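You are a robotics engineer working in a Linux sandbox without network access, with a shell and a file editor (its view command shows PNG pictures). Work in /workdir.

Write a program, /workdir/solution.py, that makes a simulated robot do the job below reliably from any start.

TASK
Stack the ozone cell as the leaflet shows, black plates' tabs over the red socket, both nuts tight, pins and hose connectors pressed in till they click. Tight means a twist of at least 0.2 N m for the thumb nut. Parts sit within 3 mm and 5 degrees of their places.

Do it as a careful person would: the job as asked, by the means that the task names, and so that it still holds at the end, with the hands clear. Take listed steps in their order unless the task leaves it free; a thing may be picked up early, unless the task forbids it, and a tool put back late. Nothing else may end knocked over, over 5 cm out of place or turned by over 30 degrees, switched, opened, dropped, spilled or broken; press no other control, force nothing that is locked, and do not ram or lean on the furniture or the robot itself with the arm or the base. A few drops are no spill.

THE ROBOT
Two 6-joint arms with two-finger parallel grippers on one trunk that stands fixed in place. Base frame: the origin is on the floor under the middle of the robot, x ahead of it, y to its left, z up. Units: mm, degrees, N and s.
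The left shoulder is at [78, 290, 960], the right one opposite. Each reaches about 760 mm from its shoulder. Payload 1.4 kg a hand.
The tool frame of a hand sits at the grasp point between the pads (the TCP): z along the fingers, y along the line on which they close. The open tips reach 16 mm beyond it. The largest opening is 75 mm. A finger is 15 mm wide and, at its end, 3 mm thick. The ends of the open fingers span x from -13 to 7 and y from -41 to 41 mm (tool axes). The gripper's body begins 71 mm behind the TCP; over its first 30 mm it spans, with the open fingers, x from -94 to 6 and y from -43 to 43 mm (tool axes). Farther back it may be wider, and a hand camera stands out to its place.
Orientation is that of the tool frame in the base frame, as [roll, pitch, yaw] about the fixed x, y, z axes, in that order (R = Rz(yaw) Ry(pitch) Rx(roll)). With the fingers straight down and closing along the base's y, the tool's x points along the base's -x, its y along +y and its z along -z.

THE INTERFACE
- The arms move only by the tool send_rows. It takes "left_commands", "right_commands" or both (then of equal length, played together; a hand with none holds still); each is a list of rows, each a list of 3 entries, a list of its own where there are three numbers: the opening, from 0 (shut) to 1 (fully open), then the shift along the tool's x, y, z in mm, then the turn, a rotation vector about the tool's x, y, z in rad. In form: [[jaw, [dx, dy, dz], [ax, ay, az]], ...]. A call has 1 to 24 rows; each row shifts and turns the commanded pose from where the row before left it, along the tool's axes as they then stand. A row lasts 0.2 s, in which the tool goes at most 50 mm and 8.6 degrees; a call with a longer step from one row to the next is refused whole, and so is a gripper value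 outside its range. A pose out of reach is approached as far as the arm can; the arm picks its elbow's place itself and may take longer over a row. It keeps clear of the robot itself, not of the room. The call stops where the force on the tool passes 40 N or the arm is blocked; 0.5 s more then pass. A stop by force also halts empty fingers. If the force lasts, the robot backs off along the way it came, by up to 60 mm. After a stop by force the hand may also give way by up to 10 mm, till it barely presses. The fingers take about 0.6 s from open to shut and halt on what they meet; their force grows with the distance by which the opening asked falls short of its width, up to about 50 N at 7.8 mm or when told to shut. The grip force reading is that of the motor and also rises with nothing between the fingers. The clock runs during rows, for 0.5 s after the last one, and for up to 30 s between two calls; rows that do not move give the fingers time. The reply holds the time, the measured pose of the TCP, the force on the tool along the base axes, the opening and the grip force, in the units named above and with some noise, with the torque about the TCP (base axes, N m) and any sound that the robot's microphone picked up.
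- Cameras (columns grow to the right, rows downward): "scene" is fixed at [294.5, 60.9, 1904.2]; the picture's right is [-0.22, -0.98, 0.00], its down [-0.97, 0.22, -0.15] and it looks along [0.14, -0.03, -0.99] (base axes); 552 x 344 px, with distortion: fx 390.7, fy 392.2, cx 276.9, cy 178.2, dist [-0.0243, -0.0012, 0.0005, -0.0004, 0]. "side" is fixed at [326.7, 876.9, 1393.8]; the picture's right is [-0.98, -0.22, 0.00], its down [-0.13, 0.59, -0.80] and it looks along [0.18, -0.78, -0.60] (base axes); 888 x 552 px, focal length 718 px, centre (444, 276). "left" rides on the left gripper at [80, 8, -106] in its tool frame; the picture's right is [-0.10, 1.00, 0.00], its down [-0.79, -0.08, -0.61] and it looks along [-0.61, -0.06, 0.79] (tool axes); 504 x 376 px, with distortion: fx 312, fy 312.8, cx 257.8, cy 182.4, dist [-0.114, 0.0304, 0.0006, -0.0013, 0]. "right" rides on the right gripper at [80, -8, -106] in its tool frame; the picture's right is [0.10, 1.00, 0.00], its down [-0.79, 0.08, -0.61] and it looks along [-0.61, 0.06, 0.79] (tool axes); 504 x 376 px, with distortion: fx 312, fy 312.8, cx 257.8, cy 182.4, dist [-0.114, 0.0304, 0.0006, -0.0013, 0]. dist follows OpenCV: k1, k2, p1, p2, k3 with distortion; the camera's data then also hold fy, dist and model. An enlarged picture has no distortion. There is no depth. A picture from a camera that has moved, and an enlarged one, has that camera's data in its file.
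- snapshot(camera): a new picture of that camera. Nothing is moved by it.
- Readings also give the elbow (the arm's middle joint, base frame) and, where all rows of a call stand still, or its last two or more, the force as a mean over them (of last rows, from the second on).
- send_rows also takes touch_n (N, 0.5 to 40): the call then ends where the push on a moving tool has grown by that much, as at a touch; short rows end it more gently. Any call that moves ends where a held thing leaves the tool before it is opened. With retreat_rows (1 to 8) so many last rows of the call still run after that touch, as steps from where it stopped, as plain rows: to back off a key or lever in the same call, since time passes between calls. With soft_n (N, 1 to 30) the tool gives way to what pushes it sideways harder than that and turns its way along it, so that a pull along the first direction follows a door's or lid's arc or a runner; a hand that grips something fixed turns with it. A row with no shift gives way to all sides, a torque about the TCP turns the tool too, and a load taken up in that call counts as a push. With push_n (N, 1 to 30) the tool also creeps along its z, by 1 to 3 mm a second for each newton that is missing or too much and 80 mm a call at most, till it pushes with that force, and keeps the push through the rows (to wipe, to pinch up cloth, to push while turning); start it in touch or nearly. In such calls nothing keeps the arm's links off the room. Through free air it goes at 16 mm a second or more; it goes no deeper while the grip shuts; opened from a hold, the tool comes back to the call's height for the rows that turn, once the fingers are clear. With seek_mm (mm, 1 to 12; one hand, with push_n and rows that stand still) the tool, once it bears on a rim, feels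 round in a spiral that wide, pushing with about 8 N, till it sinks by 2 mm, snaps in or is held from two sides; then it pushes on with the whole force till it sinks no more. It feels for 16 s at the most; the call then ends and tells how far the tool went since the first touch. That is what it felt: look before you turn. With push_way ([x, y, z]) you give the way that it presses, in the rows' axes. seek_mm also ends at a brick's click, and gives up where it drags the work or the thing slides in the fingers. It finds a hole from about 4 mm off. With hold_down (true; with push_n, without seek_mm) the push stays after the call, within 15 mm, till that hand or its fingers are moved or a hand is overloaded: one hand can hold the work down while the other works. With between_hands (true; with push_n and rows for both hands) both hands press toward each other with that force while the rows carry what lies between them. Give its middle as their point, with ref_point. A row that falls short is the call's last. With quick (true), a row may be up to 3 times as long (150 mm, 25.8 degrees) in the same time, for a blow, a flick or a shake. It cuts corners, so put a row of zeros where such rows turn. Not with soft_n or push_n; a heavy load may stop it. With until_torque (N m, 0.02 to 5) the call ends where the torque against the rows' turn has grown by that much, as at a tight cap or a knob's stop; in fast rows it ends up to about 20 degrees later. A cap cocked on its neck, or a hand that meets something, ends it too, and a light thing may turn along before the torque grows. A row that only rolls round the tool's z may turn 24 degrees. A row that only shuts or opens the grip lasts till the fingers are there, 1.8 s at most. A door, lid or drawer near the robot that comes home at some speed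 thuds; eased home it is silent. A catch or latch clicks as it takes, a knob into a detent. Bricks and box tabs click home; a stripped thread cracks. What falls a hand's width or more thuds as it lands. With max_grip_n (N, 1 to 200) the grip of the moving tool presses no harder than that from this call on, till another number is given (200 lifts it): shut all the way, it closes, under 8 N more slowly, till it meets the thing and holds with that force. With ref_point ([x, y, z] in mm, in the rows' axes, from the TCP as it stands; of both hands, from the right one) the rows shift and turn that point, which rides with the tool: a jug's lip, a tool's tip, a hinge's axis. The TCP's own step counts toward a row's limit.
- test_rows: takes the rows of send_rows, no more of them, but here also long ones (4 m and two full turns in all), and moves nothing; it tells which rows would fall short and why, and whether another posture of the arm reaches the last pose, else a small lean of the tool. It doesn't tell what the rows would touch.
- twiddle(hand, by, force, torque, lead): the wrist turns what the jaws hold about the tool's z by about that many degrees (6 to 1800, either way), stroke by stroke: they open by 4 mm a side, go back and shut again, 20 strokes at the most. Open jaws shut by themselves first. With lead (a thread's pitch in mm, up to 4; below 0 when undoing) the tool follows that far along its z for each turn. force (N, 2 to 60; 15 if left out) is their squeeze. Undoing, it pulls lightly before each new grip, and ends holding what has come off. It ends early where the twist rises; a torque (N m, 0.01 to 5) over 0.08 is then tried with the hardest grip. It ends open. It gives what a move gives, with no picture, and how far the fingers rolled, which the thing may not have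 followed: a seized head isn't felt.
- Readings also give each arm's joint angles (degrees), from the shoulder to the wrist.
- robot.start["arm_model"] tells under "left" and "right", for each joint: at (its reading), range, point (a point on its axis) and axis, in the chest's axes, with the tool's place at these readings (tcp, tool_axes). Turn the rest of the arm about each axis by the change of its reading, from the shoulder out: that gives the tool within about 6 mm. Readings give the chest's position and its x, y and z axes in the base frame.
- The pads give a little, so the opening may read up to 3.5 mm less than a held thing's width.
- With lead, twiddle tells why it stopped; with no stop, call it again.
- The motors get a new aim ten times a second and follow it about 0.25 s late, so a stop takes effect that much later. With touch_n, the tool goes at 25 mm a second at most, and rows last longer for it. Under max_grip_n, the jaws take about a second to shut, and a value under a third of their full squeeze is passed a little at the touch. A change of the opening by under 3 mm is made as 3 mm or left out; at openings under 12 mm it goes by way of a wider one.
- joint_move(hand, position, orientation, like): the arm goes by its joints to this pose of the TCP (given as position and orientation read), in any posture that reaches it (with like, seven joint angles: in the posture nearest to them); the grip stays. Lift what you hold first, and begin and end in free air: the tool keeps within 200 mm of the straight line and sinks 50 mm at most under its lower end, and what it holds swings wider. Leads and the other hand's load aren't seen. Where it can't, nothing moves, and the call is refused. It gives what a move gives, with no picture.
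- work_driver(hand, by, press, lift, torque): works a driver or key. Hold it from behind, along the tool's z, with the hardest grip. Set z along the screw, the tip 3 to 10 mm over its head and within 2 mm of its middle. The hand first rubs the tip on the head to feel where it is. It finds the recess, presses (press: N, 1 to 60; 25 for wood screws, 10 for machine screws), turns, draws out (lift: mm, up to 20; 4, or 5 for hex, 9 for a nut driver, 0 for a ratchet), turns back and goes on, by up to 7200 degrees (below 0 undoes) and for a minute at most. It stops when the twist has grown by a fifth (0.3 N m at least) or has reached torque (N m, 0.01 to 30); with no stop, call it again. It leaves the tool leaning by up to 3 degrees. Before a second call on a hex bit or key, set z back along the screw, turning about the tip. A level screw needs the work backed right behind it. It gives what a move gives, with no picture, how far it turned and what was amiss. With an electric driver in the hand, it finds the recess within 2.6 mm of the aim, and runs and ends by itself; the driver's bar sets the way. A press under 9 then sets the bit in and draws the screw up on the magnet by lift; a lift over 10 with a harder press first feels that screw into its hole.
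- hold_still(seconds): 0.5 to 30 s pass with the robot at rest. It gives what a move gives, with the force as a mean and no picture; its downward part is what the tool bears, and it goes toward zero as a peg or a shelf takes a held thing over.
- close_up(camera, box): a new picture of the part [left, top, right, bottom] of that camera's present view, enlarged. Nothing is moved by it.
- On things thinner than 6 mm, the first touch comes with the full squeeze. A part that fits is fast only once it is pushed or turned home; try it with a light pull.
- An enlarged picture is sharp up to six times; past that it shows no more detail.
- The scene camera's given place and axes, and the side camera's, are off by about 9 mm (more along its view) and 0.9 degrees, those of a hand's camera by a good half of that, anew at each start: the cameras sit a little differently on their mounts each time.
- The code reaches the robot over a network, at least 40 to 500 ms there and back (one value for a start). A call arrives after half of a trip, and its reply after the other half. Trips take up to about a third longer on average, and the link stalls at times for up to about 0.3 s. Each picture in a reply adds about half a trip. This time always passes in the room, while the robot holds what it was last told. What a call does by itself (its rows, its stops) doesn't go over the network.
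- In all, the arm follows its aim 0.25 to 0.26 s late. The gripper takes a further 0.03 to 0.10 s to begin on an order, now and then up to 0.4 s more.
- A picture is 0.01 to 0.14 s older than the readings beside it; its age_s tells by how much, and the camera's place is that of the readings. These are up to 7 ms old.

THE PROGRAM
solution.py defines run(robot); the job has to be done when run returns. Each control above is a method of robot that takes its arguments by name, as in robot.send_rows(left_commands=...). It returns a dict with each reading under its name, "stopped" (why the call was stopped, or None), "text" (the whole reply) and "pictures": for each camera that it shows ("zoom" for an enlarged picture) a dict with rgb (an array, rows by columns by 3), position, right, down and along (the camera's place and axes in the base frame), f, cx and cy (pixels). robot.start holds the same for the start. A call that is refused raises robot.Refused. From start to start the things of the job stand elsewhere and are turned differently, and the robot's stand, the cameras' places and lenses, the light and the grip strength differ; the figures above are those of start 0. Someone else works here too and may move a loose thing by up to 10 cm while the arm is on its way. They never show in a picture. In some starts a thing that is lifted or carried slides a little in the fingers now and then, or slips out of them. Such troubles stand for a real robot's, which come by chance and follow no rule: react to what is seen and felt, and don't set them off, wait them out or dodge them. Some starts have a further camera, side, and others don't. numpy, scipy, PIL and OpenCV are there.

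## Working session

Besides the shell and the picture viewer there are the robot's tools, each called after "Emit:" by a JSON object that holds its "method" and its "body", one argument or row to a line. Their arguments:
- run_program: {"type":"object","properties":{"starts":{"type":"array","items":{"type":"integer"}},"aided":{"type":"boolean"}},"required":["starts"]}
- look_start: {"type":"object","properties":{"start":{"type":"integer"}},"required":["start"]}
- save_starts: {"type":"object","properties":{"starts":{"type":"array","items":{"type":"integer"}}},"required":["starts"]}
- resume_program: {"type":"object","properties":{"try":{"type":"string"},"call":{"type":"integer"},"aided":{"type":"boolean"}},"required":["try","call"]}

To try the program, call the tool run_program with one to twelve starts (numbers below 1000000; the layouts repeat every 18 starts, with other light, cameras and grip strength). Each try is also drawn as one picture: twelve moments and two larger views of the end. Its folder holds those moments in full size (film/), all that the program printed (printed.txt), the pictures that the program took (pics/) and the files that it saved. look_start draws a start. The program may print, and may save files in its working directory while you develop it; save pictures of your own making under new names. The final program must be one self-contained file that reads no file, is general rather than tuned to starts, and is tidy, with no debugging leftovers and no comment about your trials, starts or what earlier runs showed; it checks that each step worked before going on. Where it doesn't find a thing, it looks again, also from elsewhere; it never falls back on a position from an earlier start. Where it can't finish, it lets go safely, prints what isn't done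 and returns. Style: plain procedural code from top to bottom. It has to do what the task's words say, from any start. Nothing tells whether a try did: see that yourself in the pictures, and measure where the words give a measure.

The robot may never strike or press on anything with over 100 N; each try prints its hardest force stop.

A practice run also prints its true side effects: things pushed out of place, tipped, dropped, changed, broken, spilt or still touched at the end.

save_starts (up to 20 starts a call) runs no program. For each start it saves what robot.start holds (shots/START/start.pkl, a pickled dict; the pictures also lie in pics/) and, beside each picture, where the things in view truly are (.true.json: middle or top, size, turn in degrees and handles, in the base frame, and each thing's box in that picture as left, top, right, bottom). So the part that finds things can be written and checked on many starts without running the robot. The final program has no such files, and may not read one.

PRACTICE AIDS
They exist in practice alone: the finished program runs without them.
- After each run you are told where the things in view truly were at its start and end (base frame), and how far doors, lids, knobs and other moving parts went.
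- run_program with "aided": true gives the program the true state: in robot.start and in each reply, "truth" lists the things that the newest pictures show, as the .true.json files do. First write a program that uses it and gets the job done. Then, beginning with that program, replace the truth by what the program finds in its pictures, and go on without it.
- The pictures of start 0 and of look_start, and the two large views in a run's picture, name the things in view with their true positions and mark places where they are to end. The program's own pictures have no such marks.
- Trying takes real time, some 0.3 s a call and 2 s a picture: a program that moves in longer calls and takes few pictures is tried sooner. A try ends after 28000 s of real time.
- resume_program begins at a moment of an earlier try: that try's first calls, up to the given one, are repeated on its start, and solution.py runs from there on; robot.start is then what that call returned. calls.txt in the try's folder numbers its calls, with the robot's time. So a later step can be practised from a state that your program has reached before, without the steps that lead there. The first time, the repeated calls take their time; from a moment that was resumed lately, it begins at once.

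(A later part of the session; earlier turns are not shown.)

```bash
cd /workdir && cat src/80_job.py
```

```text
# ---------------------------------------------------------------- the job

STEPS = ([(kind, 0) for kind in ['gasket', 'black plate', 'gasket', 'grey plate'] * 2 + ['gasket', 'end plate']]
         + [('bush', 1), ('bush', -1), ('nut', 1), ('nut', -1), ('red pin', 1), ('black pin', -1),
            ('connector', 1), ('connector', -1)])


def level_for(step):
    return BED_Z + sum(THICK.get(kind, 0) for kind, _ in STEPS[:step])


def goal_for(kind, step):
    """Where the next part of this kind is to go, from this step on."""
    step = min((k for k in range(len(STEPS)) if STEPS[k][0] == kind), key=lambda k: (k < step, k))
    return goal_of(*STEPS[step], level_for(step))


def neighbours(thing):
    """The loose parts round a thing, the nearest first."""
    parts = [(norm(middle_of(t['kind'], t['T']) - middle_of(thing['kind'], thing['T'])), t)
             for t in things(*FLAT, *PLUGS, 'nut', 'bush', state='loose') if t is not thing]
    return [t for distance, t in sorted(parts, key=lambda p: p[0]) if distance < 150]


def rests_on(other, thing):
    x, y, z = apply(inv(thing['T']) @ other['T'], points_of(other['shape'], 4)).T
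    over = z[(np.abs(x) < 75) & (np.abs(y) < 26)]
    return thing['kind'] in FLAT and len(over) > 0 and over.min() > -1.5


def move_aside(other, thing, step):
    cost, move = plan(other, goal_for(other['kind'], step), away=thing['T'][:3, 3])
    return cost, other, move


def first_move(thing, step):
    """Cost, part and move with which to begin on a part; what lies on it or in its way goes first."""
    near = neighbours(thing)
    for other in near:
        if rests_on(other, thing):
            return move_aside(other, thing, step)
    cost, move = best_move(thing, goal_for(thing['kind'], step))
    for other in near[:3] * bool(np.isinf(cost)):
        other['state'] = 'lost'
        cost, move = best_move(thing, goal_for(thing['kind'], step))
        other['state'] = 'loose'
        if np.isfinite(cost):
            aside = move_aside(other, thing, step)
            return (cost + aside[0], *aside[1:]) if np.isfinite(aside[0]) else (cost + 1000, thing, move)
    return cost, thing, move


def choose(step):
    """Which part to move next for a step, and how. One that lies in front of the next plate goes first."""
    kind = STEPS[step][0]
    following = [k for k, _ in STEPS[step + 1:] if k in FLAT[1:3]][:1] if kind in FLAT else []
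    options = []
    for thing in things(kind, state='loose'):
        cost, moved, move = first_move(thing, step)
        in_front = any(norm((t['T'] - thing['T'])[:2, 3]) < 100 for t in things(*following, state='loose'))
        options.append((cost - 400 * in_front - 500 * (thing is S.get('in work')), thing, moved, move))
    if not options or np.isinf(min(o[0] for o in options)):
        raise Trouble(f'no {kind} can be reached')
    _, S['in work'], moved, move = min(options, key=lambda o: o[0])
    return moved, move


def carry_out(thing, move):
    dbg('move', len(S['placed']), thing['kind'], thing['T'][:3, 3], move=(thing, move))
    if 'hook' in move:
        return drag(thing, move)
    take(thing, move)
    lift(move['hand'])
    if not move['final']:
        return lay_down(move)
    (plug_in if thing['kind'] in PLUGS else onto_the_thread if thing['kind'] == 'nut' else over_the_studs)(move)


def bring(step):
    """Bring a part to its place, by way of other places where one grip does not do; gives the part."""
    kind = STEPS[step][0]
    for _ in range(9):
        for thing in [t for t in things(kind, state='loose') if t['doubtful']]:
            inspect(thing)
        thing, move = choose(step)
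        if thing['doubtful']:
            inspect(thing)
            continue
        carry_out(thing, move)
        if thing['state'] != 'loose':
            return thing
    raise Trouble(f'the {kind} does not get to its place')


def cost_of_taking(thing):
    grips, maps = grips_for(thing['kind']), height_maps(thing)
    own = np.array([g['cost'] for g in grips])
    return min((rate(hand, thing['kind'], grips, spot_at(thing['T'], 12), maps, True)[0] + own).min() for hand in SIDE)


def fetch_from_behind():
    """Lay those parts elsewhere that the stack would shut off."""
    B = base_pose()
    for thing in things('end plate', 'bush', 'nut', 'connector', state='loose'):
        if norm((thing['T'] - B)[:2, 3]) < 260:
            THINGS.append({'kind': 'stack', 'shape': SHAPE['stack'], 'T': B, 'state': 'set'})
            later = cost_of_taking(thing)
            THINGS.pop()
            if np.isinf(later):
                if thing['doubtful']:
                    inspect(thing)
                cost, move = plan(thing, goal_for(thing['kind'], 0), away=thing['T'][:3, 3])
                if np.isfinite(cost):
                    carry_out(thing, move)


def do_step(step):
    """Do what is left of a step."""
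    kind, slot = STEPS[step]
    if step not in S['placed']:
        S['placed'][step] = bring(step)
    thing = S['placed'][step]
    if kind == 'nut':
        for nut in [thing] + [t for t in things('nut', state='set') if t is not thing]:
            screw_down(nut)
    if thing['state'] == 'standing':
        press_home(thing, goal_of(kind, slot))


def get_clear(hand):
    """Take a hand up from the work, and put down what it still holds."""
    arm = ARM[hand]
    thing = arm['held']
    placed = any(t is thing for t in S['placed'].values())
    if thing is not None and (placed or width(hand) < 0.7 * thing['across']):
        thing.update(T=thing['home'] if placed else tool(hand) @ thing['grip'], state='standing' if placed else 'lost')
        arm['held'] = None
    if arm['held'] is None and arm['jaw'] == 0 and width(hand) > 4:
        jaws(hand, width(hand) + 10)
    arm.update(trim=np.zeros(6), push=np.zeros(6))
    if not parked(hand):
        rise(hand, 60)
    if arm['held'] is not None:
        put_aside(hand)


def recover(count):
    """After a mishap: get the hands clear and look at everything again."""
    for hand in SIDE:
        for _ in range(3):
            try:
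                get_clear(hand)
                break
            except Trouble as trouble:
                dbg('TROUBLE clearing', trouble)
    survey(110 if count % 2 else 135)


def attempt(action, *arguments):
    """Do something, and start it anew after each mishap, a few times over."""
    for count in range(6):
        try:
            if count:
                recover(count)
            return action(*arguments)
        except Trouble as trouble:
            print('Trying again:', trouble)
            dbg('TROUBLE', trouble)
    raise Trouble('too many mishaps in a row')


def missing():
    return [kind for kind, count in NEEDED.items() if sum(t['state'] != 'lost' for t in things(kind)) < count]


def look_round():
    for swing in (110, 135, 80):
        if missing():
            survey(swing)
    if not things('base') or not things('rack'):
        raise Trouble('the cell base and the racks are not found')
    for hand in SIDE:
        if not ARM[hand]['learnt']:
            learn_arm(hand)


def run(robot):
    begin(robot)
    done = 0
    try:
        attempt(look_round)
        attempt(fetch_from_behind)
        for step in range(len(STEPS)):
            attempt(do_step, step)
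            done += 1
    except (Trouble, robot.Refused) as trouble:
        print(f'Stopped: {trouble}. Not done:', ', '.join(kind for kind, _ in STEPS[done:]))
    for hand in SIDE:
        try:
            get_clear(hand)
            park(hand)
        except (Trouble, robot.Refused) as trouble:
            print(f'The {hand} hand is not clear:', trouble)
```

```bash
cd /workdir && cat src/10_geometry.py src/20_models.py src/30_edges.py
```

```text
"""Builds the ozone cell: gaskets and plates, end plate, bushes, nuts, pins, hose connectors.

The overhead camera finds the parts roughly. The hand cameras then fit edge models to
them, which also tells how far the arms truly lie from their readings. Every part is
measured in the fingers before it is set down, and looked at again afterwards.
Lengths are in mm; poses are 4 x 4 matrices in the base frame.
"""
import cv2
import numpy as np
from scipy.spatial.transform import Rotation

rad, deg, norm = np.radians, np.degrees, np.linalg.norm
UP = np.array([0.0, 0.0, 1.0])
TABLE = 740.0
SIDE = {'left': 1.0, 'right': -1.0}
OTHER = {'left': 'right', 'right': 'left'}

S = {}        # the robot, its last reply and the estimate of the arms' errors
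ARM = {}      # per hand: commanded pose, jaw, camera mount, what it holds
THINGS = []   # everything known on the table


class Trouble(Exception):
    """A step did not work out."""


class Stopped(Trouble):
    """The robot ended a call early."""


# ---------------------------------------------------------------- geometry

def rx(a):
    c, s = np.cos(a), np.sin(a)
    return np.array([[1, 0, 0], [0, c, -s], [0, s, c]])


def ry(a):
    c, s = np.cos(a), np.sin(a)
    return np.array([[c, 0, s], [0, 1, 0], [-s, 0, c]])


def rz(a):
    c, s = np.cos(a), np.sin(a)
    return np.array([[c, -s, 0], [s, c, 0], [0, 0, 1]])


def rotm(v):
    return cv2.Rodrigues(np.asarray(v, float))[0]


def rotvec(R):
    return Rotation.from_matrix(R).as_rotvec()


def pose(R=np.eye(3), p=(0, 0, 0)):
    T = np.eye(4)
    T[:3, :3], T[:3, 3] = R, p
    return T


def flat(x, y, z, yaw=0.0):
    return pose(rz(yaw), (x, y, z))


def inv(T):
    return pose(T[:3, :3].T, -T[:3, :3].T @ T[:3, 3])


def apply(T, P):
    return np.asarray(P, float) @ T[:3, :3].T + T[:3, 3]


def nudged(T, x):
    """T, shifted and turned along its own axes by the six numbers x."""
    return T @ pose(rotm(x[3:]), x[:3])


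def twist(D):
    return np.r_[D[:3, 3], rotvec(D[:3, :3])]


def shifted(T, v):
    return pose(T[:3, :3], T[:3, 3] + v)


def raised(T, dz):
    return shifted(T, UP * dz)


def yaw_of(T):
    return np.arctan2(T[1, 0], T[0, 0])


def wrap(a):
    return (a + np.pi) % (2 * np.pi) - np.pi


def unit(v):
    return v / norm(v)


def heading(a):
    return np.array([np.cos(a), np.sin(a), 0.0])


def downward(yaw, lean=0.0, way=0.0):
    """Tool axes with the fingers down, turned by yaw, and leant to point toward the azimuth way."""
    return rotm(heading(way - np.pi / 2) * lean) @ rz(yaw) @ np.diag([-1.0, 1.0, -1.0])


# ---------------------------------------------------------------- kinematics

JOINT_LOW = rad([-140, -80, 24, -87, -87, -117])
JOINT_HIGH = rad([140, 115, 172, 87, 87, 117])


def shoulder(hand):
    return np.array([60.0, 300.0 * SIDE[hand], 960.0])


def bearing(hand, p):
    d = p - shoulder(hand)
    return np.arctan2(d[1], d[0])


def reach_to(hand, p):
    return norm((p - shoulder(hand))[:2])


def forward(hand, q):
    R = rz(q[0])
    p = shoulder(hand) + R @ [20, 0, 0]
    for angle, link in zip(q[1:4], ([0, 0, 264], [-60, 0, 245], [0, 0, 74])):
        R = R @ ry(angle)
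        p = p + R @ link
    R = R @ rx(q[4]) @ rz(q[5])
    return pose(R, p + R @ [44, 0, 166.4])


def inverse(hand, T):
    """Joint angles for one tool pose or many, elbow up; NaN where a pose is out of reach."""
    R = T[..., :3, :3]
    w = R @ [-44, 0, -166.4] + T[..., :3, 3] - shoulder(hand)
    turn = np.arctan2(w[..., 1], w[..., 0])
    c, s = np.cos(turn)[..., None], np.sin(turn)[..., None]
    ahead, aside = c * R[..., 0, :] + s * R[..., 1, :], c * R[..., 1, :] - s * R[..., 0, :]
    pitch = np.arctan2(ahead[..., 2], R[..., 2, 2]) % (2 * np.pi)
    r, z = np.hypot(w[..., 0], w[..., 1]) - 20 - 74 * np.sin(pitch), w[..., 2] - 74 * np.cos(pitch)
    fore = np.hypot(60, 245)
    c = (r * r + z * z - 264 ** 2 - fore ** 2) / (2 * 264 * fore)
    bend = np.where(np.abs(c) <= 1, np.arccos(c.clip(-1, 1)), np.nan)
    upper = np.arctan2(r, z) - np.arctan2(fore * np.sin(bend), 264 + fore * c)
    elbow = bend + np.arctan2(60, 245)
    return np.stack([turn, upper, elbow, pitch - upper - elbow,
                     -np.arcsin(aside[..., 2].clip(-1, 1)), np.arctan2(aside[..., 0], aside[..., 1])], -1)


def jacobian(hand, q):
    """Motion of the TCP and turn of the tool, in base axes, for each joint."""
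    T = forward(hand, q)
    J = np.zeros((6, 6))
    for j, e in enumerate(np.eye(6) * 1e-5):
        U = forward(hand, q + e)
        D = U[:3, :3] @ T[:3, :3].T
        J[:, j] = np.r_[U[:3, 3] - T[:3, 3], D[2, 1], D[0, 2], D[1, 0]] / 1e-5
    return J
# ---------------------------------------------------------------- shapes of the parts

def box(x0, x1, y0, y1, z0, z1, foot=True):
    return 'box', np.array([x0, y0, z0], float), np.array([x1, y1, z1], float), foot


def rod(x, r, z0, z1, foot=True, top=None):
    return 'rod', x, 0.0, r, z0, z1, foot, r if top is None else top


def ring(x, y, r, z):
    return 'ring', x, y, r, z


def frame(x0, x1, y0, y1, z):
    return 'frame', x0, x1, y0, y1, z


FLAT = ('gasket', 'black plate', 'grey plate', 'end plate')
PINS = ('red pin', 'black pin')
PLUGS = PINS + ('connector',)
THICK = dict(zip(FLAT, (5.0, 2.0, 2.0, 12.0)))
STUD_X, SOCKET_X, PORT_X = 62.0, 98.5, 20.0
FEET, BED_Z, STUD_Z, SOCKET_Z = 4.0, 24.0, 94.5, 22.0

PLATE = ([box(-75, 75, -26, 26, 0, 2), box(74, 109, -12, 12, 0, 2), ring(SOCKET_X, 0, 5, 2)]
         + [ring(x, 0, 4, 2) for x in (-STUD_X, STUD_X)]
         + [ring(x, y, 3, 2) for x in (-36, -12, 12, 36) for y in (-8, 8)])
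PIN = [rod(0, 1.8, 0, 2.5, top=3), rod(0, 3, 2.5, 58, False), rod(0, 6, 58, 59.5, top=7.5), rod(0, 7.5, 59.5, 80, False),
       rod(0, 7.5, 80, 82, False, 5.5)]
SHAPE = {
    'gasket': [box(-75, 75, -26, 26, 0, 5), frame(-46, 46, -16, 16, 5),
               ring(STUD_X, 0, 4, 5), ring(-STUD_X, 0, 4, 5)],
    'black plate': PLATE,
    'grey plate': PLATE,
    'end plate': [box(-75, 75, -26, 26, 0, 12)]
    + [s for k in (-1, 1) for s in (ring(k * STUD_X, 0, 4, 12), rod(k * PORT_X, 9, 12, 18),
                                    ring(k * PORT_X, 0, 4.3, 18))],
    'base': [box(-119.4, 119.4, -49.7, 49.7, 0, 10), box(-75, 75, -26, 26, 10, BED_Z)]
    + [s for k in (-1, 1) for s in (rod(k * STUD_X, 3, BED_Z, 77), rod(k * STUD_X, 3, 77, 93, False),
                                    rod(k * STUD_X, 3, 93, STUD_Z, False, 2), rod(k * SOCKET_X, 10, 10, SOCKET_Z),
                                    ring(k * SOCKET_X, 0, 3.2, SOCKET_Z),
                                    frame(k * SOCKET_X - 18, k * SOCKET_X + 18, 29, 43, 10.2))],
    'bush': [rod(0, 8.8, 0, 9.9), ring(0, 0, 3.6, 10)],
    'nut': [rod(0, 8, 0, 5.2), rod(0, 13, 5.2, 15.3), rod(0, 13, 15.3, 16, False, 12.4), ring(0, 0, 3.2, 16)],
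    'red pin': PIN,
    'black pin': PIN,
    'connector': [rod(0, 3, 0, 1.3, top=4), rod(0, 4, 1.3, 14, False), rod(0, 7, 14, 15, top=8), rod(0, 8, 15, 31, False),
                  rod(0, 8, 31, 32, False, 7), rod(0, 5, 32, 37.2, False), rod(0, 5.6, 37.2, 42.3, top=4.6),
                  rod(0, 5.6, 42.3, 47.5, top=4.6), ring(0, 0, 3, 47.5)],
    'stack': [box(-75, 75, -26, 26, 0, 75), box(-109, 109, -12, 12, 0, 52)],
    'holder': [box(-100, 100, -22.5, 22.5, 0, 35)],
    'rack': [box(-59, 59, -156, 156, 0, 5), box(-59, -49, -156, 156, 5, 17), box(49, 59, -156, 156, 5, 17)],
    'small rack': [box(-59, 59, -32, 32, 0, 5), box(-59, -49, -32, 32, 5, 17), box(49, 59, -32, 32, 5, 17)],
}

# Corners of a finger: x, thickness outward from the pad, z.
FINGER = np.array([[6, 0, 16], [7.4, 1.9, 14.6], [8.3, 6.4, -13.5], [7.6, 24.9, -55],
                   [-8.7, 0, 16.8], [-36.3, 0, -30]])
FINGER_EDGES = [(0, 1), (1, 2), (2, 3), (0, 4), (4, 5)]


def finger(points, side, width):
    return np.asarray(points, float) * [1, side, 1] + [0, side * width / 2, 0]


def segment(a, b, step):
    a, b = np.array(a, float), np.array(b, float)
    n = max(1, int(norm(b - a) / step))
    return a + np.outer((np.arange(n) + 0.5) / n, b - a), np.tile(unit(b - a), (n, 1))


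def circle(x, y, r, z, step):
    n = max(12, int(3 * np.pi * r / step))
    a = np.arange(n) * 2 * np.pi / n
    return (np.c_[x + r * np.cos(a), y + r * np.sin(a), np.full(n, z)],
            np.c_[-np.sin(a), np.cos(a), np.zeros(n)])


def hidden(shape, eye, P, grow=-0.3):
    """Which of the points P lie behind the shape's solids as seen from the eye."""
    d = P - eye
    d = np.where(np.abs(d) < 1e-9, 1e-9, d)
    end = 1 - 0.6 / norm(d, axis=1)
    out = np.zeros(len(P), bool)
    for s in shape:
        if s[0] == 'part':
            back = inv(s[2])
            out |= hidden(s[1], apply(back, eye), apply(back, P), grow)
            continue
        if s[0] == 'box':
            a, b = (s[1] - grow - eye) / d, (s[2] + grow - eye) / d
            t0, t1 = np.minimum(a, b).max(1), np.maximum(a, b).min(1)
        elif s[0] == 'rod':
            o = eye[:2] - s[1:3]
            A, B = (d[:, :2] ** 2).sum(1), d[:, :2] @ o
            root = np.sqrt(np.maximum(B * B - A * (o @ o - (min(s[3], s[7]) + grow) ** 2), 0))
            a, b = (s[4] - grow - eye[2]) / d[:, 2], (s[5] + grow - eye[2]) / d[:, 2]
            t0 = np.maximum((-B - root) / A, np.minimum(a, b))
            t1 = np.minimum((-B + root) / A, np.maximum(a, b))
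        else:
            continue
        out |= (t0 < t1) & (t0 < end) & (t1 > 0)
    return out


def outline(shape, eye, step):
    """Points and tangents along those edges of a shape that the eye sees."""
    E = []
    for s in shape:
        if s[0] == 'part':
            P, t = outline(s[1], apply(inv(s[2]), eye), step)
            E.append((apply(s[2], P), t @ s[2][:3, :3].T))
        elif s[0] == 'line':
            E.append(segment(s[1], s[2], step))
        elif s[0] == 'ring':
            E.append(circle(*s[1:], step))
        elif s[0] == 'frame':
            _, x0, x1, y0, y1, z = s
            c = [(x0, y0, z), (x1, y0, z), (x1, y1, z), (x0, y1, z)]
            E += [segment(c[i - 1], c[i], step) for i in range(4)]
        elif s[0] == 'box':
            (x0, y0, z0), (x1, y1, z1) = s[1], s[2]
            c = [(x0, y0), (x1, y0), (x1, y1), (x0, y1)]
            faces = [eye[1] < y0, eye[0] > x1, eye[1] > y1, eye[0] < x0]
            for i in range(4):
                a, b = c[i], c[(i + 1) % 4]
                E.append(segment((*a, z1), (*b, z1), step))
                if faces[i] and s[3]:
                    E.append(segment((*a, z0), (*b, z0), step))
                if (faces[i] or faces[i - 1]) and z1 - z0 > 6:
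                    E.append(segment((*a, z0), (*a, z1), step))
        else:
            _, x, y, r0, z0, z1, foot, r1 = s
            for r, z, cap in [(r1, z1, eye[2] > z1)] + [(r0, z0, eye[2] < z0)] * foot:
                P, t = circle(x, y, r, z, step)
                m = cap | (((eye[:2] - P[:, :2]) * (P[:, :2] - [x, y])).sum(1) > 0)
                E.append((P[m], t[m]))
            o = eye[:2] - [x, y]
            graze = (r0 + (r1 - r0) * (eye[2] - z0) / (z1 - z0)) / max(norm(o), 1e-6)
            if abs(graze) < 0.95:
                for a in np.arctan2(o[1], o[0]) + np.array([1, -1]) * np.arccos(graze):
                    E.append(segment([x, y, z0] + r0 * heading(a), [x, y, z1] + r1 * heading(a), step))
    P, t = (np.concatenate(a) for a in zip(*E))
    m = ~hidden(shape, eye, P)
    return P[m], t[m]
# ---------------------------------------------------------------- fitting shapes to pictures

def given_pose(pic):
    return pose(np.array([pic['right'], pic['down'], pic['along']]).T, pic['position'])


def pixels(pic, c):
    """Pixel coordinates of points given in the camera's axes."""
    x = c[..., :2] / np.maximum(c[..., 2:], 1e-3)
    if 'dist' in pic:
        k1, k2, p1, p2, k3 = pic['dist']
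        a, b = np.clip(x[..., 0], -3, 3), np.clip(x[..., 1], -3, 3)
        r2 = a * a + b * b
        g = 1 + np.minimum(r2, 2) * (k1 + np.minimum(r2, 2) * (k2 + np.minimum(r2, 2) * k3))
        x = np.stack([a * g + 2 * p1 * a * b + p2 * (r2 + 2 * a * a),
                      b * g + p1 * (r2 + 2 * b * b) + 2 * p2 * a * b], -1)
    return x * [pic['f'], pic.get('fy', pic['f'])] + [pic['cx'] - 0.5, pic['cy'] - 0.5]


def sample(image, uv):
    uv = uv.astype(np.float32)
    return cv2.remap(image, uv[..., 0], uv[..., 1], cv2.INTER_LINEAR)


def gradients(rgb, blur=0.8):
    im = cv2.GaussianBlur(16 * np.sqrt(rgb.astype(np.float32) + 8), (0, 0), blur)
    return cv2.Sobel(im, cv2.CV_32F, 1, 0, scale=1 / 8), cv2.Sobel(im, cv2.CV_32F, 0, 1, scale=1 / 8)


def prepared(pic):
    pic = dict(pic, free=np.ones(pic['rgb'].shape[:2], np.uint8), screens=[])
    pic['gx'], pic['gy'] = gradients(pic['rgb'])
    return pic


def edge_points(pic, shape, T, spacing=4):
    """The shape's unhidden edge points at pose T in the camera, with their pixels and normals."""
    step = max(0.4, spacing * norm(T[:3, 3]) / pic['f'])
    P, t = outline(shape, inv(T)[:3, 3], step)
    c = apply(T, P)
    uv = pixels(pic, c)
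    d = pixels(pic, c + 0.1 * t @ T[:3, :3].T) - uv
    n = np.c_[d[:, 1], -d[:, 0]] / (norm(d, axis=1, keepdims=True) + 1e-9)
    h, w = pic['free'].shape
    m = (c[:, 2] > 20) & (uv > 2).all(1) & (uv[:, 0] < w - 3) & (uv[:, 1] < h - 3)
    m[m] = pic['free'][uv[m, 1].round().astype(int), uv[m, 0].round().astype(int)] > 0
    for other, U in pic['screens']:
        m &= ~hidden(other, inv(U)[:3, 3], apply(inv(U), c), grow=1.0)
    return P[m], uv[m], n[m]


def nearest_edges(pic, uv, n, span):
    """Offset along each normal to the likeliest edge within span pixels, and its weight."""
    s = np.arange(-span - 1, span + 1.01, 0.5)
    X = uv[:, None] + s[None, :, None] * n[:, None]
    gx, gy = sample(pic['gx'], X), sample(pic['gy'], X)
    a, b = n[:, 0, None, None], n[:, 1, None, None]
    g = norm(gx * a + gy * b, axis=2)
    mid = g[:, 1:-1]
    peak = (mid >= g[:, :-2]) & (mid > g[:, 2:]) & (mid > 2) & (g > 1.5 * norm(gx * b - gy * a, axis=2))[:, 1:-1]
    score = peak * np.sqrt(mid) * np.exp(-0.5 * (s[1:-1] / (0.6 * span)) ** 2)
    i, j = np.arange(len(uv)), score.argmax(1) + 1
    before, top, after = g[i, j - 1], g[i, j], g[i, j + 1]
    offset = s[j] + 0.25 * np.clip((before - after) / np.minimum(before - 2 * top + after, -1e-6), -1, 1)
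    return offset, np.where(score.max(1) > 0, np.minimum(1, top / 8), 0)


def fit(pic, shape, T, prior, spans=(6, 4, 3, 2, 1.5, 1.5), T0=None):
    """Pull the shape onto the picture's edges.

    prior holds standard deviations (or an information matrix) about T0 in the shape's axes.
    Gives the pose, the share of edge points that match, their number and the information.
    """
    T0 = T if T0 is None else T0
    W = prior if np.ndim(prior) == 2 else np.diag(1 / np.square(prior))
    for span in spans:
        P, uv, n = edge_points(pic, shape, T)
        if len(P) < 8:
            return T, 0.0, 0, np.zeros((6, 6))
        offset, weight = nearest_edges(pic, uv, n, span)
        goal = (uv * n).sum(1) + offset
        for _ in range(3):
            u = (pixels(pic, apply(T, P)) * n).sum(1)
            J = np.array([((pixels(pic, apply(nudged(T, e), P)) * n).sum(1) - u) / e.sum()
                          for e in np.diag([0.01] * 3 + [1e-4] * 3)]).T
            r = goal - u
            w = weight / (1 + (r / (0.3 * span)) ** 2) ** 2
            H = (J.T * w) @ J
            T = nudged(T, np.linalg.solve(H + W, (J.T * w) @ r - W @ twist(inv(T0) @ T)))
    return T, float(((np.abs(r) < 1) & (weight > 0.25)).mean()), len(P), H


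def edge_maps(gx, gy, free, blur):
    """For eight directions, how clearly an edge of that direction runs near each pixel."""
    maps = []
    for a in np.arange(8) * np.pi / 8:
        g = norm(gx * np.cos(a) + gy * np.sin(a), axis=2) - norm(gy * np.cos(a) - gx * np.sin(a), axis=2)
        g = np.maximum(g - 0.5, 0)
        g = cv2.dilate((g / (g + 5) * free).astype(np.float32), np.ones((2 * blur - 1, 2 * blur - 1), np.uint8))
        maps.append(cv2.GaussianBlur(g, (0, 0), 0.6 * blur))
    return np.array(maps)


def search(pic, shape, T, shift, turn=0, blur=2, axes=(0, 1), about=2):
    """Slide the shape along two of its axes and turn it about one; gives the pose that fits best."""
    if ('maps', blur) not in pic:
        pic['maps', blur] = edge_maps(pic['gx'], pic['gy'], pic['free'], blur)
    maps = pic['maps', blur]
    h, w = maps.shape[1:]
    step = 1.3 * blur * norm(T[:3, 3]) / pic['f']
    lines = [np.arange(-(s // step), s // step + 1) * step for s in np.broadcast_to(shift, 2)]
    G = np.zeros((len(lines[0]) * len(lines[1]), 3))
    G[:, axes] = np.array(np.meshgrid(*lines)).reshape(2, -1).T
    best = (T, 0.0)
    for a in np.arange(-turn, turn + 0.1, 2.0):
        R = rotm(np.eye(3)[about] * rad(a))
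        P, uv, n = edge_points(pic, shape, T @ pose(R), 7)
        if len(P) < 8:
            continue
        way = np.round(np.arctan2(n[:, 1], n[:, 0]) * 8 / np.pi).astype(int) % 8
        U = pixels(pic, apply(T @ pose(R), P)[None] + (G @ T[:3, :3].T)[:, None]).round().astype(int)
        score = maps[way[None], U[..., 1].clip(0, h - 1), U[..., 0].clip(0, w - 1)].mean(1)
        if score.max() > best[1]:
            best = (T @ pose(R, G[score.argmax()]), score.max())
    return best


def fit_mount(pic, mount, width):
    """Where the hand's camera truly sits, from the outline of the open fingers."""
    shape = [('line', *finger(FINGER[[a, b]], side, width)) for side in (-1, 1) for a, b in FINGER_EDGES]
    T0 = inv(mount)
    best = (0.0, mount)
    for depth in sorted(range(-27, 28, 3), key=abs):
        along = pose(p=shifted(T0, [0, 0, depth])[:3, 3])
        turned = [('line', T0[:3, :3] @ s[1], T0[:3, :3] @ s[2]) for s in shape]
        U = search(pic, turned, along, 20)[0] @ pose(T0[:3, :3])
        U, share, _, _ = fit(pic, shape, U, [8, 8, 8, 0.004, 0.004, 0.004], T0=T0)
        if share > best[0]:
            best = (share, inv(U))
        if share > 0.75:
            break
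    return best[1], best[0]
```

```bash
cd /workdir && cat src/40_motion.py src/50_seeing.py
```

```text
# ---------------------------------------------------------------- moving the arms

# How far friction keeps a moving joint behind its aim, how far off it can hold a resting one,
# and how stiff the joints are (N mm per rad).
FRICTION = rad([0.18, 0.75, 0.25, 0.22, 0.22, 0.24])
STICTION = rad([0.3, 0.9, 0.75, 0.5, 0.45, 0.4])
STIFFNESS = np.array([80e3, 80e3, 80e3, 10e3, 10e3, 10e3])
# Joints come to rest most evenly when they always make their last motion the same way.
LAST_WAY = np.array([1, 1, 1, -1, 1, 1])
SHOULDER = np.eye(6)[1]


def call(name, **arguments):
    S['reply'] = getattr(S['robot'], name)(**arguments)
    heard = ' '.join(line for line in S['reply']['text'].split('\n') if 'heard' in line)
    S['snaps'] += heard.count('snap') + heard.count('click') - heard.count('pop')
    return S['reply']


def reading(hand):
    reply = S['reply']
    R = Rotation.from_euler('xyz', reply[hand + '_orientation'], degrees=True).as_matrix()
    return pose(R, reply[hand + '_position'])


def read_joints(hand):
    q = inverse(hand, reading(hand))
    if np.isnan(q).any():
        a, s = rad(S['reply'][hand + '_joint angles']), SIDE[hand]
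        q = np.array([-s * a[0], a[1], a[3], a[4], -s * (a[5] - np.pi / 2), -s * a[6]])
    return q


def offsets(hand):
    """How far the joints truly stand from their readings."""
    x = S['x'][ARM[hand]['slot']:][:12]
    return x[:6] + x[6:]


def shift_of(hand):
    """How far the shoulder truly stands from its given place."""
    return S['x'][ARM[hand]['slot'] + 12:][:3]


def true_pose(hand, q):
    return shifted(forward(hand, q + offsets(hand)), shift_of(hand))


def true_joints(hand, T):
    """The readings at which the tool truly has this pose, or these poses; NaN where out of reach."""
    return inverse(hand, pose(p=-shift_of(hand)) @ T) - offsets(hand)


def tool(hand):
    """Where the tool truly is."""
    return true_pose(hand, read_joints(hand))


def aim(hand):
    """Where the tool is truly meant to be."""
    return true_pose(hand, ARM[hand]['q'])


def joints_for(hand, T):
    q = true_joints(hand, T)
    if not ((q > JOINT_LOW) & (q < JOINT_HIGH)).all():
        raise Trouble('a pose is out of reach')
    return q


def width(hand):
    return S['reply'][hand + '_grip_width']


def resync(hand):
    ARM[hand].update(q=read_joints(hand), sent=reading(hand), way=np.zeros(6), push=np.zeros(6))


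def rows_to(hand, q):
    """Rows that take the arm on to the joint aim q, making up for sag and friction."""
    arm, rows = ARM[hand], []
    arm['way'] = np.clip(arm['way'] + 4 * (q - arm['q']) / FRICTION, -1, 1)
    arm['q'] = q
    goal = forward(hand, q + arm['trim'] + arm['push'] + FRICTION * arm['way'])
    whole = twist(inv(arm['sent']) @ goal)
    for left in range(int(max(norm(whole[:3]) / 49, deg(norm(whole[3:])) / 8.4)) + 1, 0, -1):
        # The robot takes rows to 0.1 mm and 0.01 degrees; what is cut off goes into the next row.
        move = twist(inv(arm['sent']) @ goal) / left
        move = np.r_[move[:3].round(1), rad(deg(move[3:]).round(2))]
        rows.append([arm['jaw'], move[:3].tolist(), move[3:].tolist()])
        arm['sent'] = nudged(arm['sent'], move)
    return rows


def play(hand, path, pace=1.0, **options):
    """Send the arm through joint aims, in rows short enough."""
    rows = []
    for q in path:
        last = ARM[hand]['q']
        a, b = forward(hand, last), forward(hand, q)
        n = int(max(norm((b - a)[:3, 3]) / 42, deg(np.abs(q - last).max()) / 7, deg(norm(twist(inv(a) @ b)[3:])) / 7) / pace) + 1
        for k in range(1, n + 1):
            rows += rows_to(hand, last + (q - last) * k / n)
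    for i in range(0, len(rows), 24):
        send(hand, rows[i:i + 24], **options)


def send(hand, rows, **options):
    stopped = call('send_rows', **{hand + '_commands': rows}, **options)['stopped']
    if stopped:
        resync(hand)
        raise Stopped(f'the {hand} arm was stopped: {stopped}')


def jaws(hand, opening, force=200):
    ARM[hand]['jaw'] = float(np.clip(opening / 75, 0, 1))
    send(hand, [[ARM[hand]['jaw'], [0, 0, 0], [0, 0, 0]]], max_grip_n=force)
    return width(hand)


def line(hand, T, step=8.0):
    """Go straight to T in steps of about so many mm, slowing down at the end."""
    A = aim(hand)
    way, turn = (T - A)[:3, 3], rotvec(A[:3, :3].T @ T[:3, :3])
    n = int(max(norm(way) / step, deg(norm(turn)) / 5)) + 1
    speeds = np.r_[np.ones(n), 0.7, 0.45, 0.25, 0.1, 0]
    play(hand, [joints_for(hand, pose(A[:3, :3] @ rotm(turn * s), A[:3, 3] + way * s))
                for s in np.cumsum(speeds) / speeds.sum()])


def retrim(hand, share=1.0):
    """Aim further by what the joints now fall short."""
    arm = ARM[hand]
    arm['trim'] = np.clip(arm['trim'] + share * (arm['q'] - read_joints(hand)), -2 * STICTION, 2 * STICTION)


def swung(hand, q, dz):
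    """These joints with only the shoulder turned, so that the tool rises by about dz."""
    return q - SHOULDER * dz / reach_to(hand, forward(hand, q)[:3, 3])


def risen(hand, q, dz):
    """These joints with the tool straight higher by dz where the arm reaches that, else swung higher."""
    up = true_joints(hand, raised(true_pose(hand, q), dz))
    return up if (up > JOINT_LOW + rad([3, 3, 8, 3, 3, 3])).all() and (up < JOINT_HIGH - rad(3)).all() else swung(hand, q, dz)


def rise(hand, dz, step=8.0):
    q, n = ARM[hand]['q'], int(dz / step) + 1
    top = risen(hand, q, dz)
    play(hand, [q + (top - q) * min(k / n, 1) for k in range(1, n + 3)])


def landing_miss(hand, T, points):
    """By how much points that ride with the tool would miss their places at T, if only the shoulder went on."""
    q, goal = read_joints(hand), apply(T, points)
    for _ in range(2):
        q = swung(hand, q, (goal - apply(true_pose(hand, q), points))[:, 2].mean())
    return (apply(true_pose(hand, q), points) - goal)[:, :2]


def hover(hand, T, height, points, tolerance, tries=6):
    """Come to rest so that the shoulder alone, going down by height, takes the tool to T."""
    q = swung(hand, joints_for(hand, T), height)
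    back = q - 2 * STICTION * LAST_WAY
    for k in range(tries):
        play(hand, [back] * 3 + [q + (back - q) * (1 - s) ** 2 for s in np.arange(1, 13) / 12] + [q], pace=0.4)
        miss = norm(landing_miss(hand, T, points), axis=1).max()
        if miss < tolerance * (1 + 0.15 * k) and abs((q - read_joints(hand))[1]) < rad(0.5):
            break
        retrim(hand, 0.9 if k == 0 else 0.6)
    return miss


def sink(hand, depth, step=2.0):
    """Go down by the shoulder alone."""
    q, n = ARM[hand]['q'], int(depth / step) + 1
    play(hand, [swung(hand, q, -depth * min(k / n, 1)) for k in range(1, n + 2)])


def bear_down(hand, q, force, point):
    """Aim the joints beyond q, so that this point of the tool presses down with about this force."""
    arm, rows = ARM[hand], []
    lever = true_pose(hand, q)[:3, :3] @ point
    start, before = arm['q'], arm['push']
    after = -force * carried(jacobian(hand, q + offsets(hand)), lever)[2] / STIFFNESS
    for share in (0.4, 0.8, 1, 1, 1):
        arm['push'] = before + share * (after - before)
        rows += rows_to(hand, start + share * (q - start))
    send(hand, rows)
# ---------------------------------------------------------------- keeping track of arms, cameras and things

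# One Kalman filter holds the error of the overhead camera, each arm's fixed joint offsets, the part
# of them that changes with posture, its shoulder's shift, and each thing's pose (in base axes).
FIXED_SD = rad([1, 1.2, 1.5, 4, 3, 4])
DRIFT_SD = rad([0.2, 0.3, 0.3, 0.35, 0.35, 0.35])
PLAY_SD = rad([0.1, 0.05, 0.05, 0.06, 0.06, 0.1])
FIT_SD = np.r_[0.2, 0.2, 0.4, rad([0.25, 0.2, 0.12])]
RESTING = np.r_[0.4, rad([0.3, 0.3])]
OCCLUDERS = [[[7, 0, 17.5], [-10, 0, 17.5], [8.5, 3.5, 16], [-10, 3.5, 16], [9, 7.5, -14], [9, 0, -14],
              [-29, 0, -14], [-29, 7.5, -14]],
             [[9, 7.5, -14], [9, 0, -14], [-29, 0, -14], [-29, 7.5, -14], [9, 27, -56], [9, 0, -56],
              [-60, 0, -56], [-60, 27, -56]],
             [[9, 27, -56], [9, 0, -56], [-60, 0, -56], [-60, 27, -56], [9, 40, -75], [-95, 40, -69],
              [-95, 0, -69], [9, 0, -75]]]


def new_slot(sd):
    slot = len(S['x'])
    S['x'], S['P'] = np.r_[S['x'], np.zeros(len(sd))], np.pad(S['P'], (0, len(sd)))
    S['P'][slot:, slot:] = np.diag(np.square(sd))
    return slot


def set_pose(thing, T, shift, turn=5.0, resting=RESTING):
    """Start afresh with a thing's pose, known to within shift mm and turn degrees."""
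    i = slice(thing['slot'], thing['slot'] + 6)
    S['P'][i, :] = S['P'][:, i] = 0
    S['P'][i, i] = np.diag(np.square(np.r_[shift, shift, resting, rad(turn)]))
    thing['T'] = T


def add_thing(kind, T, shift, turn=5.0):
    thing = {'kind': kind, 'shape': SHAPE[kind], 'slot': new_slot(np.ones(6)), 'state': 'loose', 'doubtful': False}
    set_pose(thing, T, shift, turn)
    THINGS.append(thing)
    return thing


def things(*kinds, state=None):
    return [t for t in THINGS if t['kind'] in kinds and state in (None, t['state'])]


def moved_by(T, x):
    return pose(rotm(x[3:]) @ T[:3, :3], T[:3, 3] + x[:3])


def loosen(thing, sd):
    """A thing may have moved by about this much; a held one in the tool's axes, about the TCP."""
    i = slice(thing['slot'], thing['slot'] + 6)
    S['P'][i, i] += np.diag(np.square(sd))


def unsettle(shift, turn):
    """The base may have slid by about so many mm and degrees, with all that is on it."""
    base = things('base')[0]
    J = np.zeros((len(S['x']), 3))
    for t in [base] + [t for t in THINGS if t['state'] in ('standing', 'set')]:
        J[t['slot'] + np.array([0, 1, 5]), [0, 1, 2]] = 1
        J[t['slot']:t['slot'] + 3, 2] = np.cross(UP, (t['T'] - base['T'])[:3, 3])
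    S['P'] += J @ np.diag(np.square([shift, shift, rad(turn)])) @ J.T


def tool_motion(hand, q):
    """The tool's true pose, and its motion per unit of each state."""
    J, slot = np.zeros((6, len(S['x']))), ARM[hand]['slot']
    J[:, slot:slot + 15] = np.c_[np.tile(jacobian(hand, q + offsets(hand)), 2), np.eye(6, 3)]
    return true_pose(hand, q), J


def carried(J, arm):
    """The same motions, as seen at a point that lies so far from theirs."""
    return np.r_[J[:3] + np.cross(J[3:].T, arm).T, J[3:]]


def camera_of(pic):
    """The camera's true pose, and its motion per unit of each state."""
    if 'hand' not in pic:
        return moved_by(given_pose(pic), S['x'][:6]), np.eye(6, len(S['x']))
    T, J = tool_motion(pic['hand'], pic['q'])
    C = T @ ARM[pic['hand']]['mount']
    return C, carried(J, (C - T)[:3, 3])


def motion_of(thing):
    """A thing's motion per unit of each state; brings a held thing's pose up to date."""
    if thing['state'] != 'held':
        return np.eye(6, len(S['x']), thing['slot'])
    T, J = tool_motion(thing['hand'], read_joints(thing['hand']))
    J[:, thing['slot']:thing['slot'] + 6] = np.kron(np.eye(2), T[:3, :3])
    thing['T'] = T @ thing['grip']
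    return carried(J, (thing['T'] - T)[:3, 3])


def expected(pic, thing):
    """A thing's pose in the camera, and how it changes (along its own axes) with the states."""
    own, (C, J) = motion_of(thing), camera_of(pic)
    return inv(C) @ thing['T'], np.kron(np.eye(2), thing['T'][:3, :3].T) @ (own - carried(J, (thing['T'] - C)[:3, 3]))


def fit_spread(thing, T):
    """Errors of a fit that its edges don't show; a small thing's distance is the least sure."""
    sight = np.r_[inv(T)[:3, 3], 0, 0, 0] * (0.002 if thing['kind'] in ('base', *FLAT) else 0.008)
    return np.diag(FIT_SD ** 2) + np.outer(sight, sight)


def correct(dx):
    S['x'] = S['x'] + dx
    for t in THINGS:
        step = dx[t['slot']:t['slot'] + 6]
        if t['state'] == 'held':
            t['grip'] = pose(rotm(step[3:]), step[:3]) @ t['grip']
        else:
            t['T'] = moved_by(t['T'], step)


def absorb(pic, thing, seen, H):
    """Correct all states by a thing's pose as fitted in a picture, with information H."""
    H = np.linalg.solve(np.eye(6) + H @ fit_spread(thing, seen), H)
    dx = np.zeros(len(S['x']))
    for _ in range(3):
        T, J = expected(pic, thing)
        K = S['P'] @ J.T @ np.linalg.solve(np.eye(6) + H @ J @ S['P'] @ J.T, H)
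        step = K @ (twist(inv(T) @ seen) + J @ dx) - dx
        correct(step)
        dx += step
    P = S['P'] - K @ J @ S['P']
    S['P'] = (P + P.T) / 2


def absorb_touch(thing, z):
    """Correct all states by knowing that a held thing rests so high over the base."""
    base = things('base')[0]
    J = motion_of(thing)[2] - motion_of(base)[2]
    miss = z - (inv(base['T']) @ thing['T'])[2, 3]
    if abs(miss) < 3:
        K = S['P'] @ J / (J @ S['P'] @ J + 0.4 ** 2)
        correct(K * miss)
        S['P'] -= np.outer(K, J @ S['P'])


def age(hand, q):
    """Let the changing part of an arm's offsets fade with the way it has gone since its last picture."""
    arm = ARM[hand]
    way = norm(q - arm['seen at'])
    keep = np.exp(-way / rad(40))
    i = slice(arm['slot'] + 6, arm['slot'] + 12)
    S['x'][i] *= keep
    S['P'][i, :] *= keep
    S['P'][:, i] *= keep
    S['P'][i, i] += np.diag((1 - keep ** 2) * DRIFT_SD ** 2 + min(1.0, way / rad(0.5)) * PLAY_SD ** 2)
    arm['seen at'] = q


def photo(hand, centre=None, span=None):
    """A picture from a hand; with a centre, enlarged to about span mm round that point."""
    arm = ARM[hand]
    if centre is None:
        pic = call_camera('snapshot', camera=hand)
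    else:
        c = apply(inv(tool(hand) @ arm['mount']), centre)
        h, w = arm['lens']['rgb'].shape[:2]
        half = np.array([w, h]) / 2 * np.clip(span * arm['lens']['f'] / max(c[2], 30) / h, 0.25, 0.9)
        mid = np.clip(pixels(arm['lens'], c), half, [w, h] - half)
        pic = call_camera('close_up', camera=hand, box=[int(v) for v in np.r_[mid - half, mid + half]])
    pic.update(hand=hand, q=read_joints(hand))
    age(hand, pic['q'])
    back = inv(arm['mount'])
    for side in (-1, 1):
        for corners in OCCLUDERS:
            c = apply(back, finger(corners, side, width(hand)))
            c[:, 2] = np.maximum(c[:, 2], 15)
            hull = cv2.convexHull(pixels(pic, c).clip(-3000, 3000).round().astype(np.int32))
            cv2.fillConvexPoly(pic['free'], hull, 0)
    body = pixels(pic, apply(back, [[x, y, z] for x, z in ((10, -66), (-95, -66), (10, -95)) for y in (-60, 0, 60)]))
    cv2.fillConvexPoly(pic['free'], cv2.convexHull(body.clip(-3000, 3000).round().astype(np.int32)), 0)
    pic['free'] = cv2.erode(pic['free'], np.ones((5, 5), np.uint8))
    return pic


def call_camera(name, **arguments):
    pictures = getattr(S['robot'], name)(**arguments)['pictures']
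    return prepared(pictures['zoom' if name == 'close_up' else arguments['camera']])


def set_screens(pic, but):
    """Note which other things may hide edges in this picture."""
    back = inv(camera_of(pic)[0])
    for t in THINGS:
        motion_of(t)
    pic['screens'] = [(t['shape'], back @ t['T']) for t in THINGS
                      if t is not but and t['state'] != 'lost' and norm((t['T'] - but['T'])[:2, 3]) < 200]


def right_colour(pic, thing, T):
    """Whether a flat part, fitted at T, has its colour there: gaskets and plates have the same outline."""
    c = apply(T, [[x, y, THICK[thing['kind']]] for x in range(-66, 67, 12) for y in (-20, 20)])
    uv = pixels(pic, c)
    shows = sample(pic['free'], uv[None])[0] > 0
    for shape, U in pic['screens']:
        shows &= ~hidden(shape, inv(U)[:3, 3], apply(inv(U), c))
    if shows.sum() < 4:
        return True
    red, green, _ = np.median(sample(pic['rgb'], uv[None])[0][shows], axis=0)
    return (red > 1.4 * green) == (thing['kind'] == 'gasket')


def locate(pic, thing, start=None):
    """Fit a resting thing near where it is expected: the share of its edges found, its pose and the information."""
    set_screens(pic, thing)
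    T0, J = expected(pic, thing)
    spread = J @ S['P'] @ J.T + fit_spread(thing, T0)
    sd = np.sqrt(np.diag(spread))
    T = T0 if start is None else start
    upright = int(np.abs(thing['T'][2, :3]).argmax())
    level = [k for k in range(3) if k != upright]
    doubt = sd[level].max() + sd[3:][level].max() * (upright == 2) * norm(middle_of(thing['kind'], np.eye(4)))
    if start is None and doubt * pic['f'] / norm(T0[:3, 3]) > 2.5:
        turn = 0 if upright == 2 and len(turns_of(thing['kind'])) > 2 else 2 * int(min(1.5 * deg(sd[3 + upright]), 7))
        T = search(pic, thing['shape'], T0, min(3 * doubt, 35), turn, axes=level, about=upright)[0]
    T, share, count, H = fit(pic, thing['shape'], T, np.linalg.inv(spread), T0=T0)
    miss = twist(inv(T0) @ T)
    dbg_fit = S['last fit'] = (T, share, count, miss @ np.linalg.solve(spread, miss))
    likely = count >= 20 and miss @ np.linalg.solve(spread, miss) < 50
    return share * (likely and (thing['kind'] not in FLAT or right_colour(pic, thing, T))), T, H


def observe(pic, thing, least=0.55, start=None):
    """Correct the states by a resting thing, if at least this share of its edges is found; gives the share."""
    share, T, H = locate(pic, thing, start)
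    if share < least:
        return 0.0
    absorb(pic, thing, T, H / 2)
    return share


def in_view(pic, thing):
    set_screens(pic, thing)
    T = expected(pic, thing)[0]
    return norm(T[:3, 3]) < 420 and len(edge_points(pic, thing['shape'], T)[0]) > (60 if thing['kind'] in FLAT else 22)


def observe_all(pic, but=None):
    """Correct the states by all resting things in a picture, the large ones first; gives those that were found."""
    top = sorted(things(*FLAT, state='set'), key=lambda t: t['T'][2, 3])[-2:]
    resting = things(*FLAT, state='loose') + top + things('base') + things('nut', 'bush', state='loose')
    return [t for t in resting if t is not but and in_view(pic, t) and observe(pic, t, 0.5 if t['kind'] == 'base' and top else 0.7)]


def get_bearings(pic):
    """With the arm's errors still unknown, find all large things in view as one shape. True where that worked."""
    group = [t for t in things('base', *FLAT, state='loose') if in_view(pic, t)]
    if not group:
        return False
    lead = max(group, key=lambda t: len(edge_points(pic, t['shape'], expected(pic, t)[0])[0]))
    shape = [('part', t['shape'], inv(lead['T']) @ t['T']) for t in group]
    pic['screens'] = []
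    fits = []
    for aside in (-55, 0, 55):
        T = search(pic, shape, expected(pic, lead)[0] @ pose(p=(0, aside, 0)), (60, 30), 12, blur=3)[0]
        T, share, count, _ = fit(pic, shape, T, [20, 20, 20, 0.1, 0.1, 0.1], spans=(10, 8, 6, 4, 3, 2))
        if all(right_colour(pic, t, T @ part[2]) for t, part in zip(group, shape) if t['kind'] in FLAT):
            fits.append((share ** 2 * count, T))
    return bool(fits) and observe(pic, lead, 0.7, start=max(fits, key=lambda f: f[0])[1]) > 0


def begin(robot):
    S.clear(), ARM.clear(), THINGS.clear()
    S.update(robot=robot, reply=robot.start, snaps=0, placed={}, x=np.zeros(0), P=np.zeros((0, 0)))
    new_slot(np.r_[8, 8, 12, rad([0.8, 0.8, 0.8])])
    for hand, side in SIDE.items():
        lens = robot.start['pictures'][hand]
        q = read_joints(hand)
        mount = pose((inv(reading(hand)) @ given_pose(lens))[:3, :3], [80, 8 * side, -106.5])
        slot = new_slot(np.r_[FIXED_SD, DRIFT_SD, 6, 6, 6])
        # The readings are nearly true in position at a working pose, so the shift mostly undoes the offsets there.
        mix = np.eye(len(S['x']))
        mix[slot + 12:, slot:slot + 6] = -jacobian(hand, rad([0, 35, 90, 55, 0, 0]))[:3]
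        S['P'] = mix @ S['P'] @ mix.T
        ARM[hand] = {'slot': slot, 'seen at': q, 'jaw': 1.0, 'held': None, 'learnt': False, 'trim': np.zeros(6),
                     'lens': lens, 'mount': fit_mount(prepared(lens), mount, width(hand))[0]}
        resync(hand)
```

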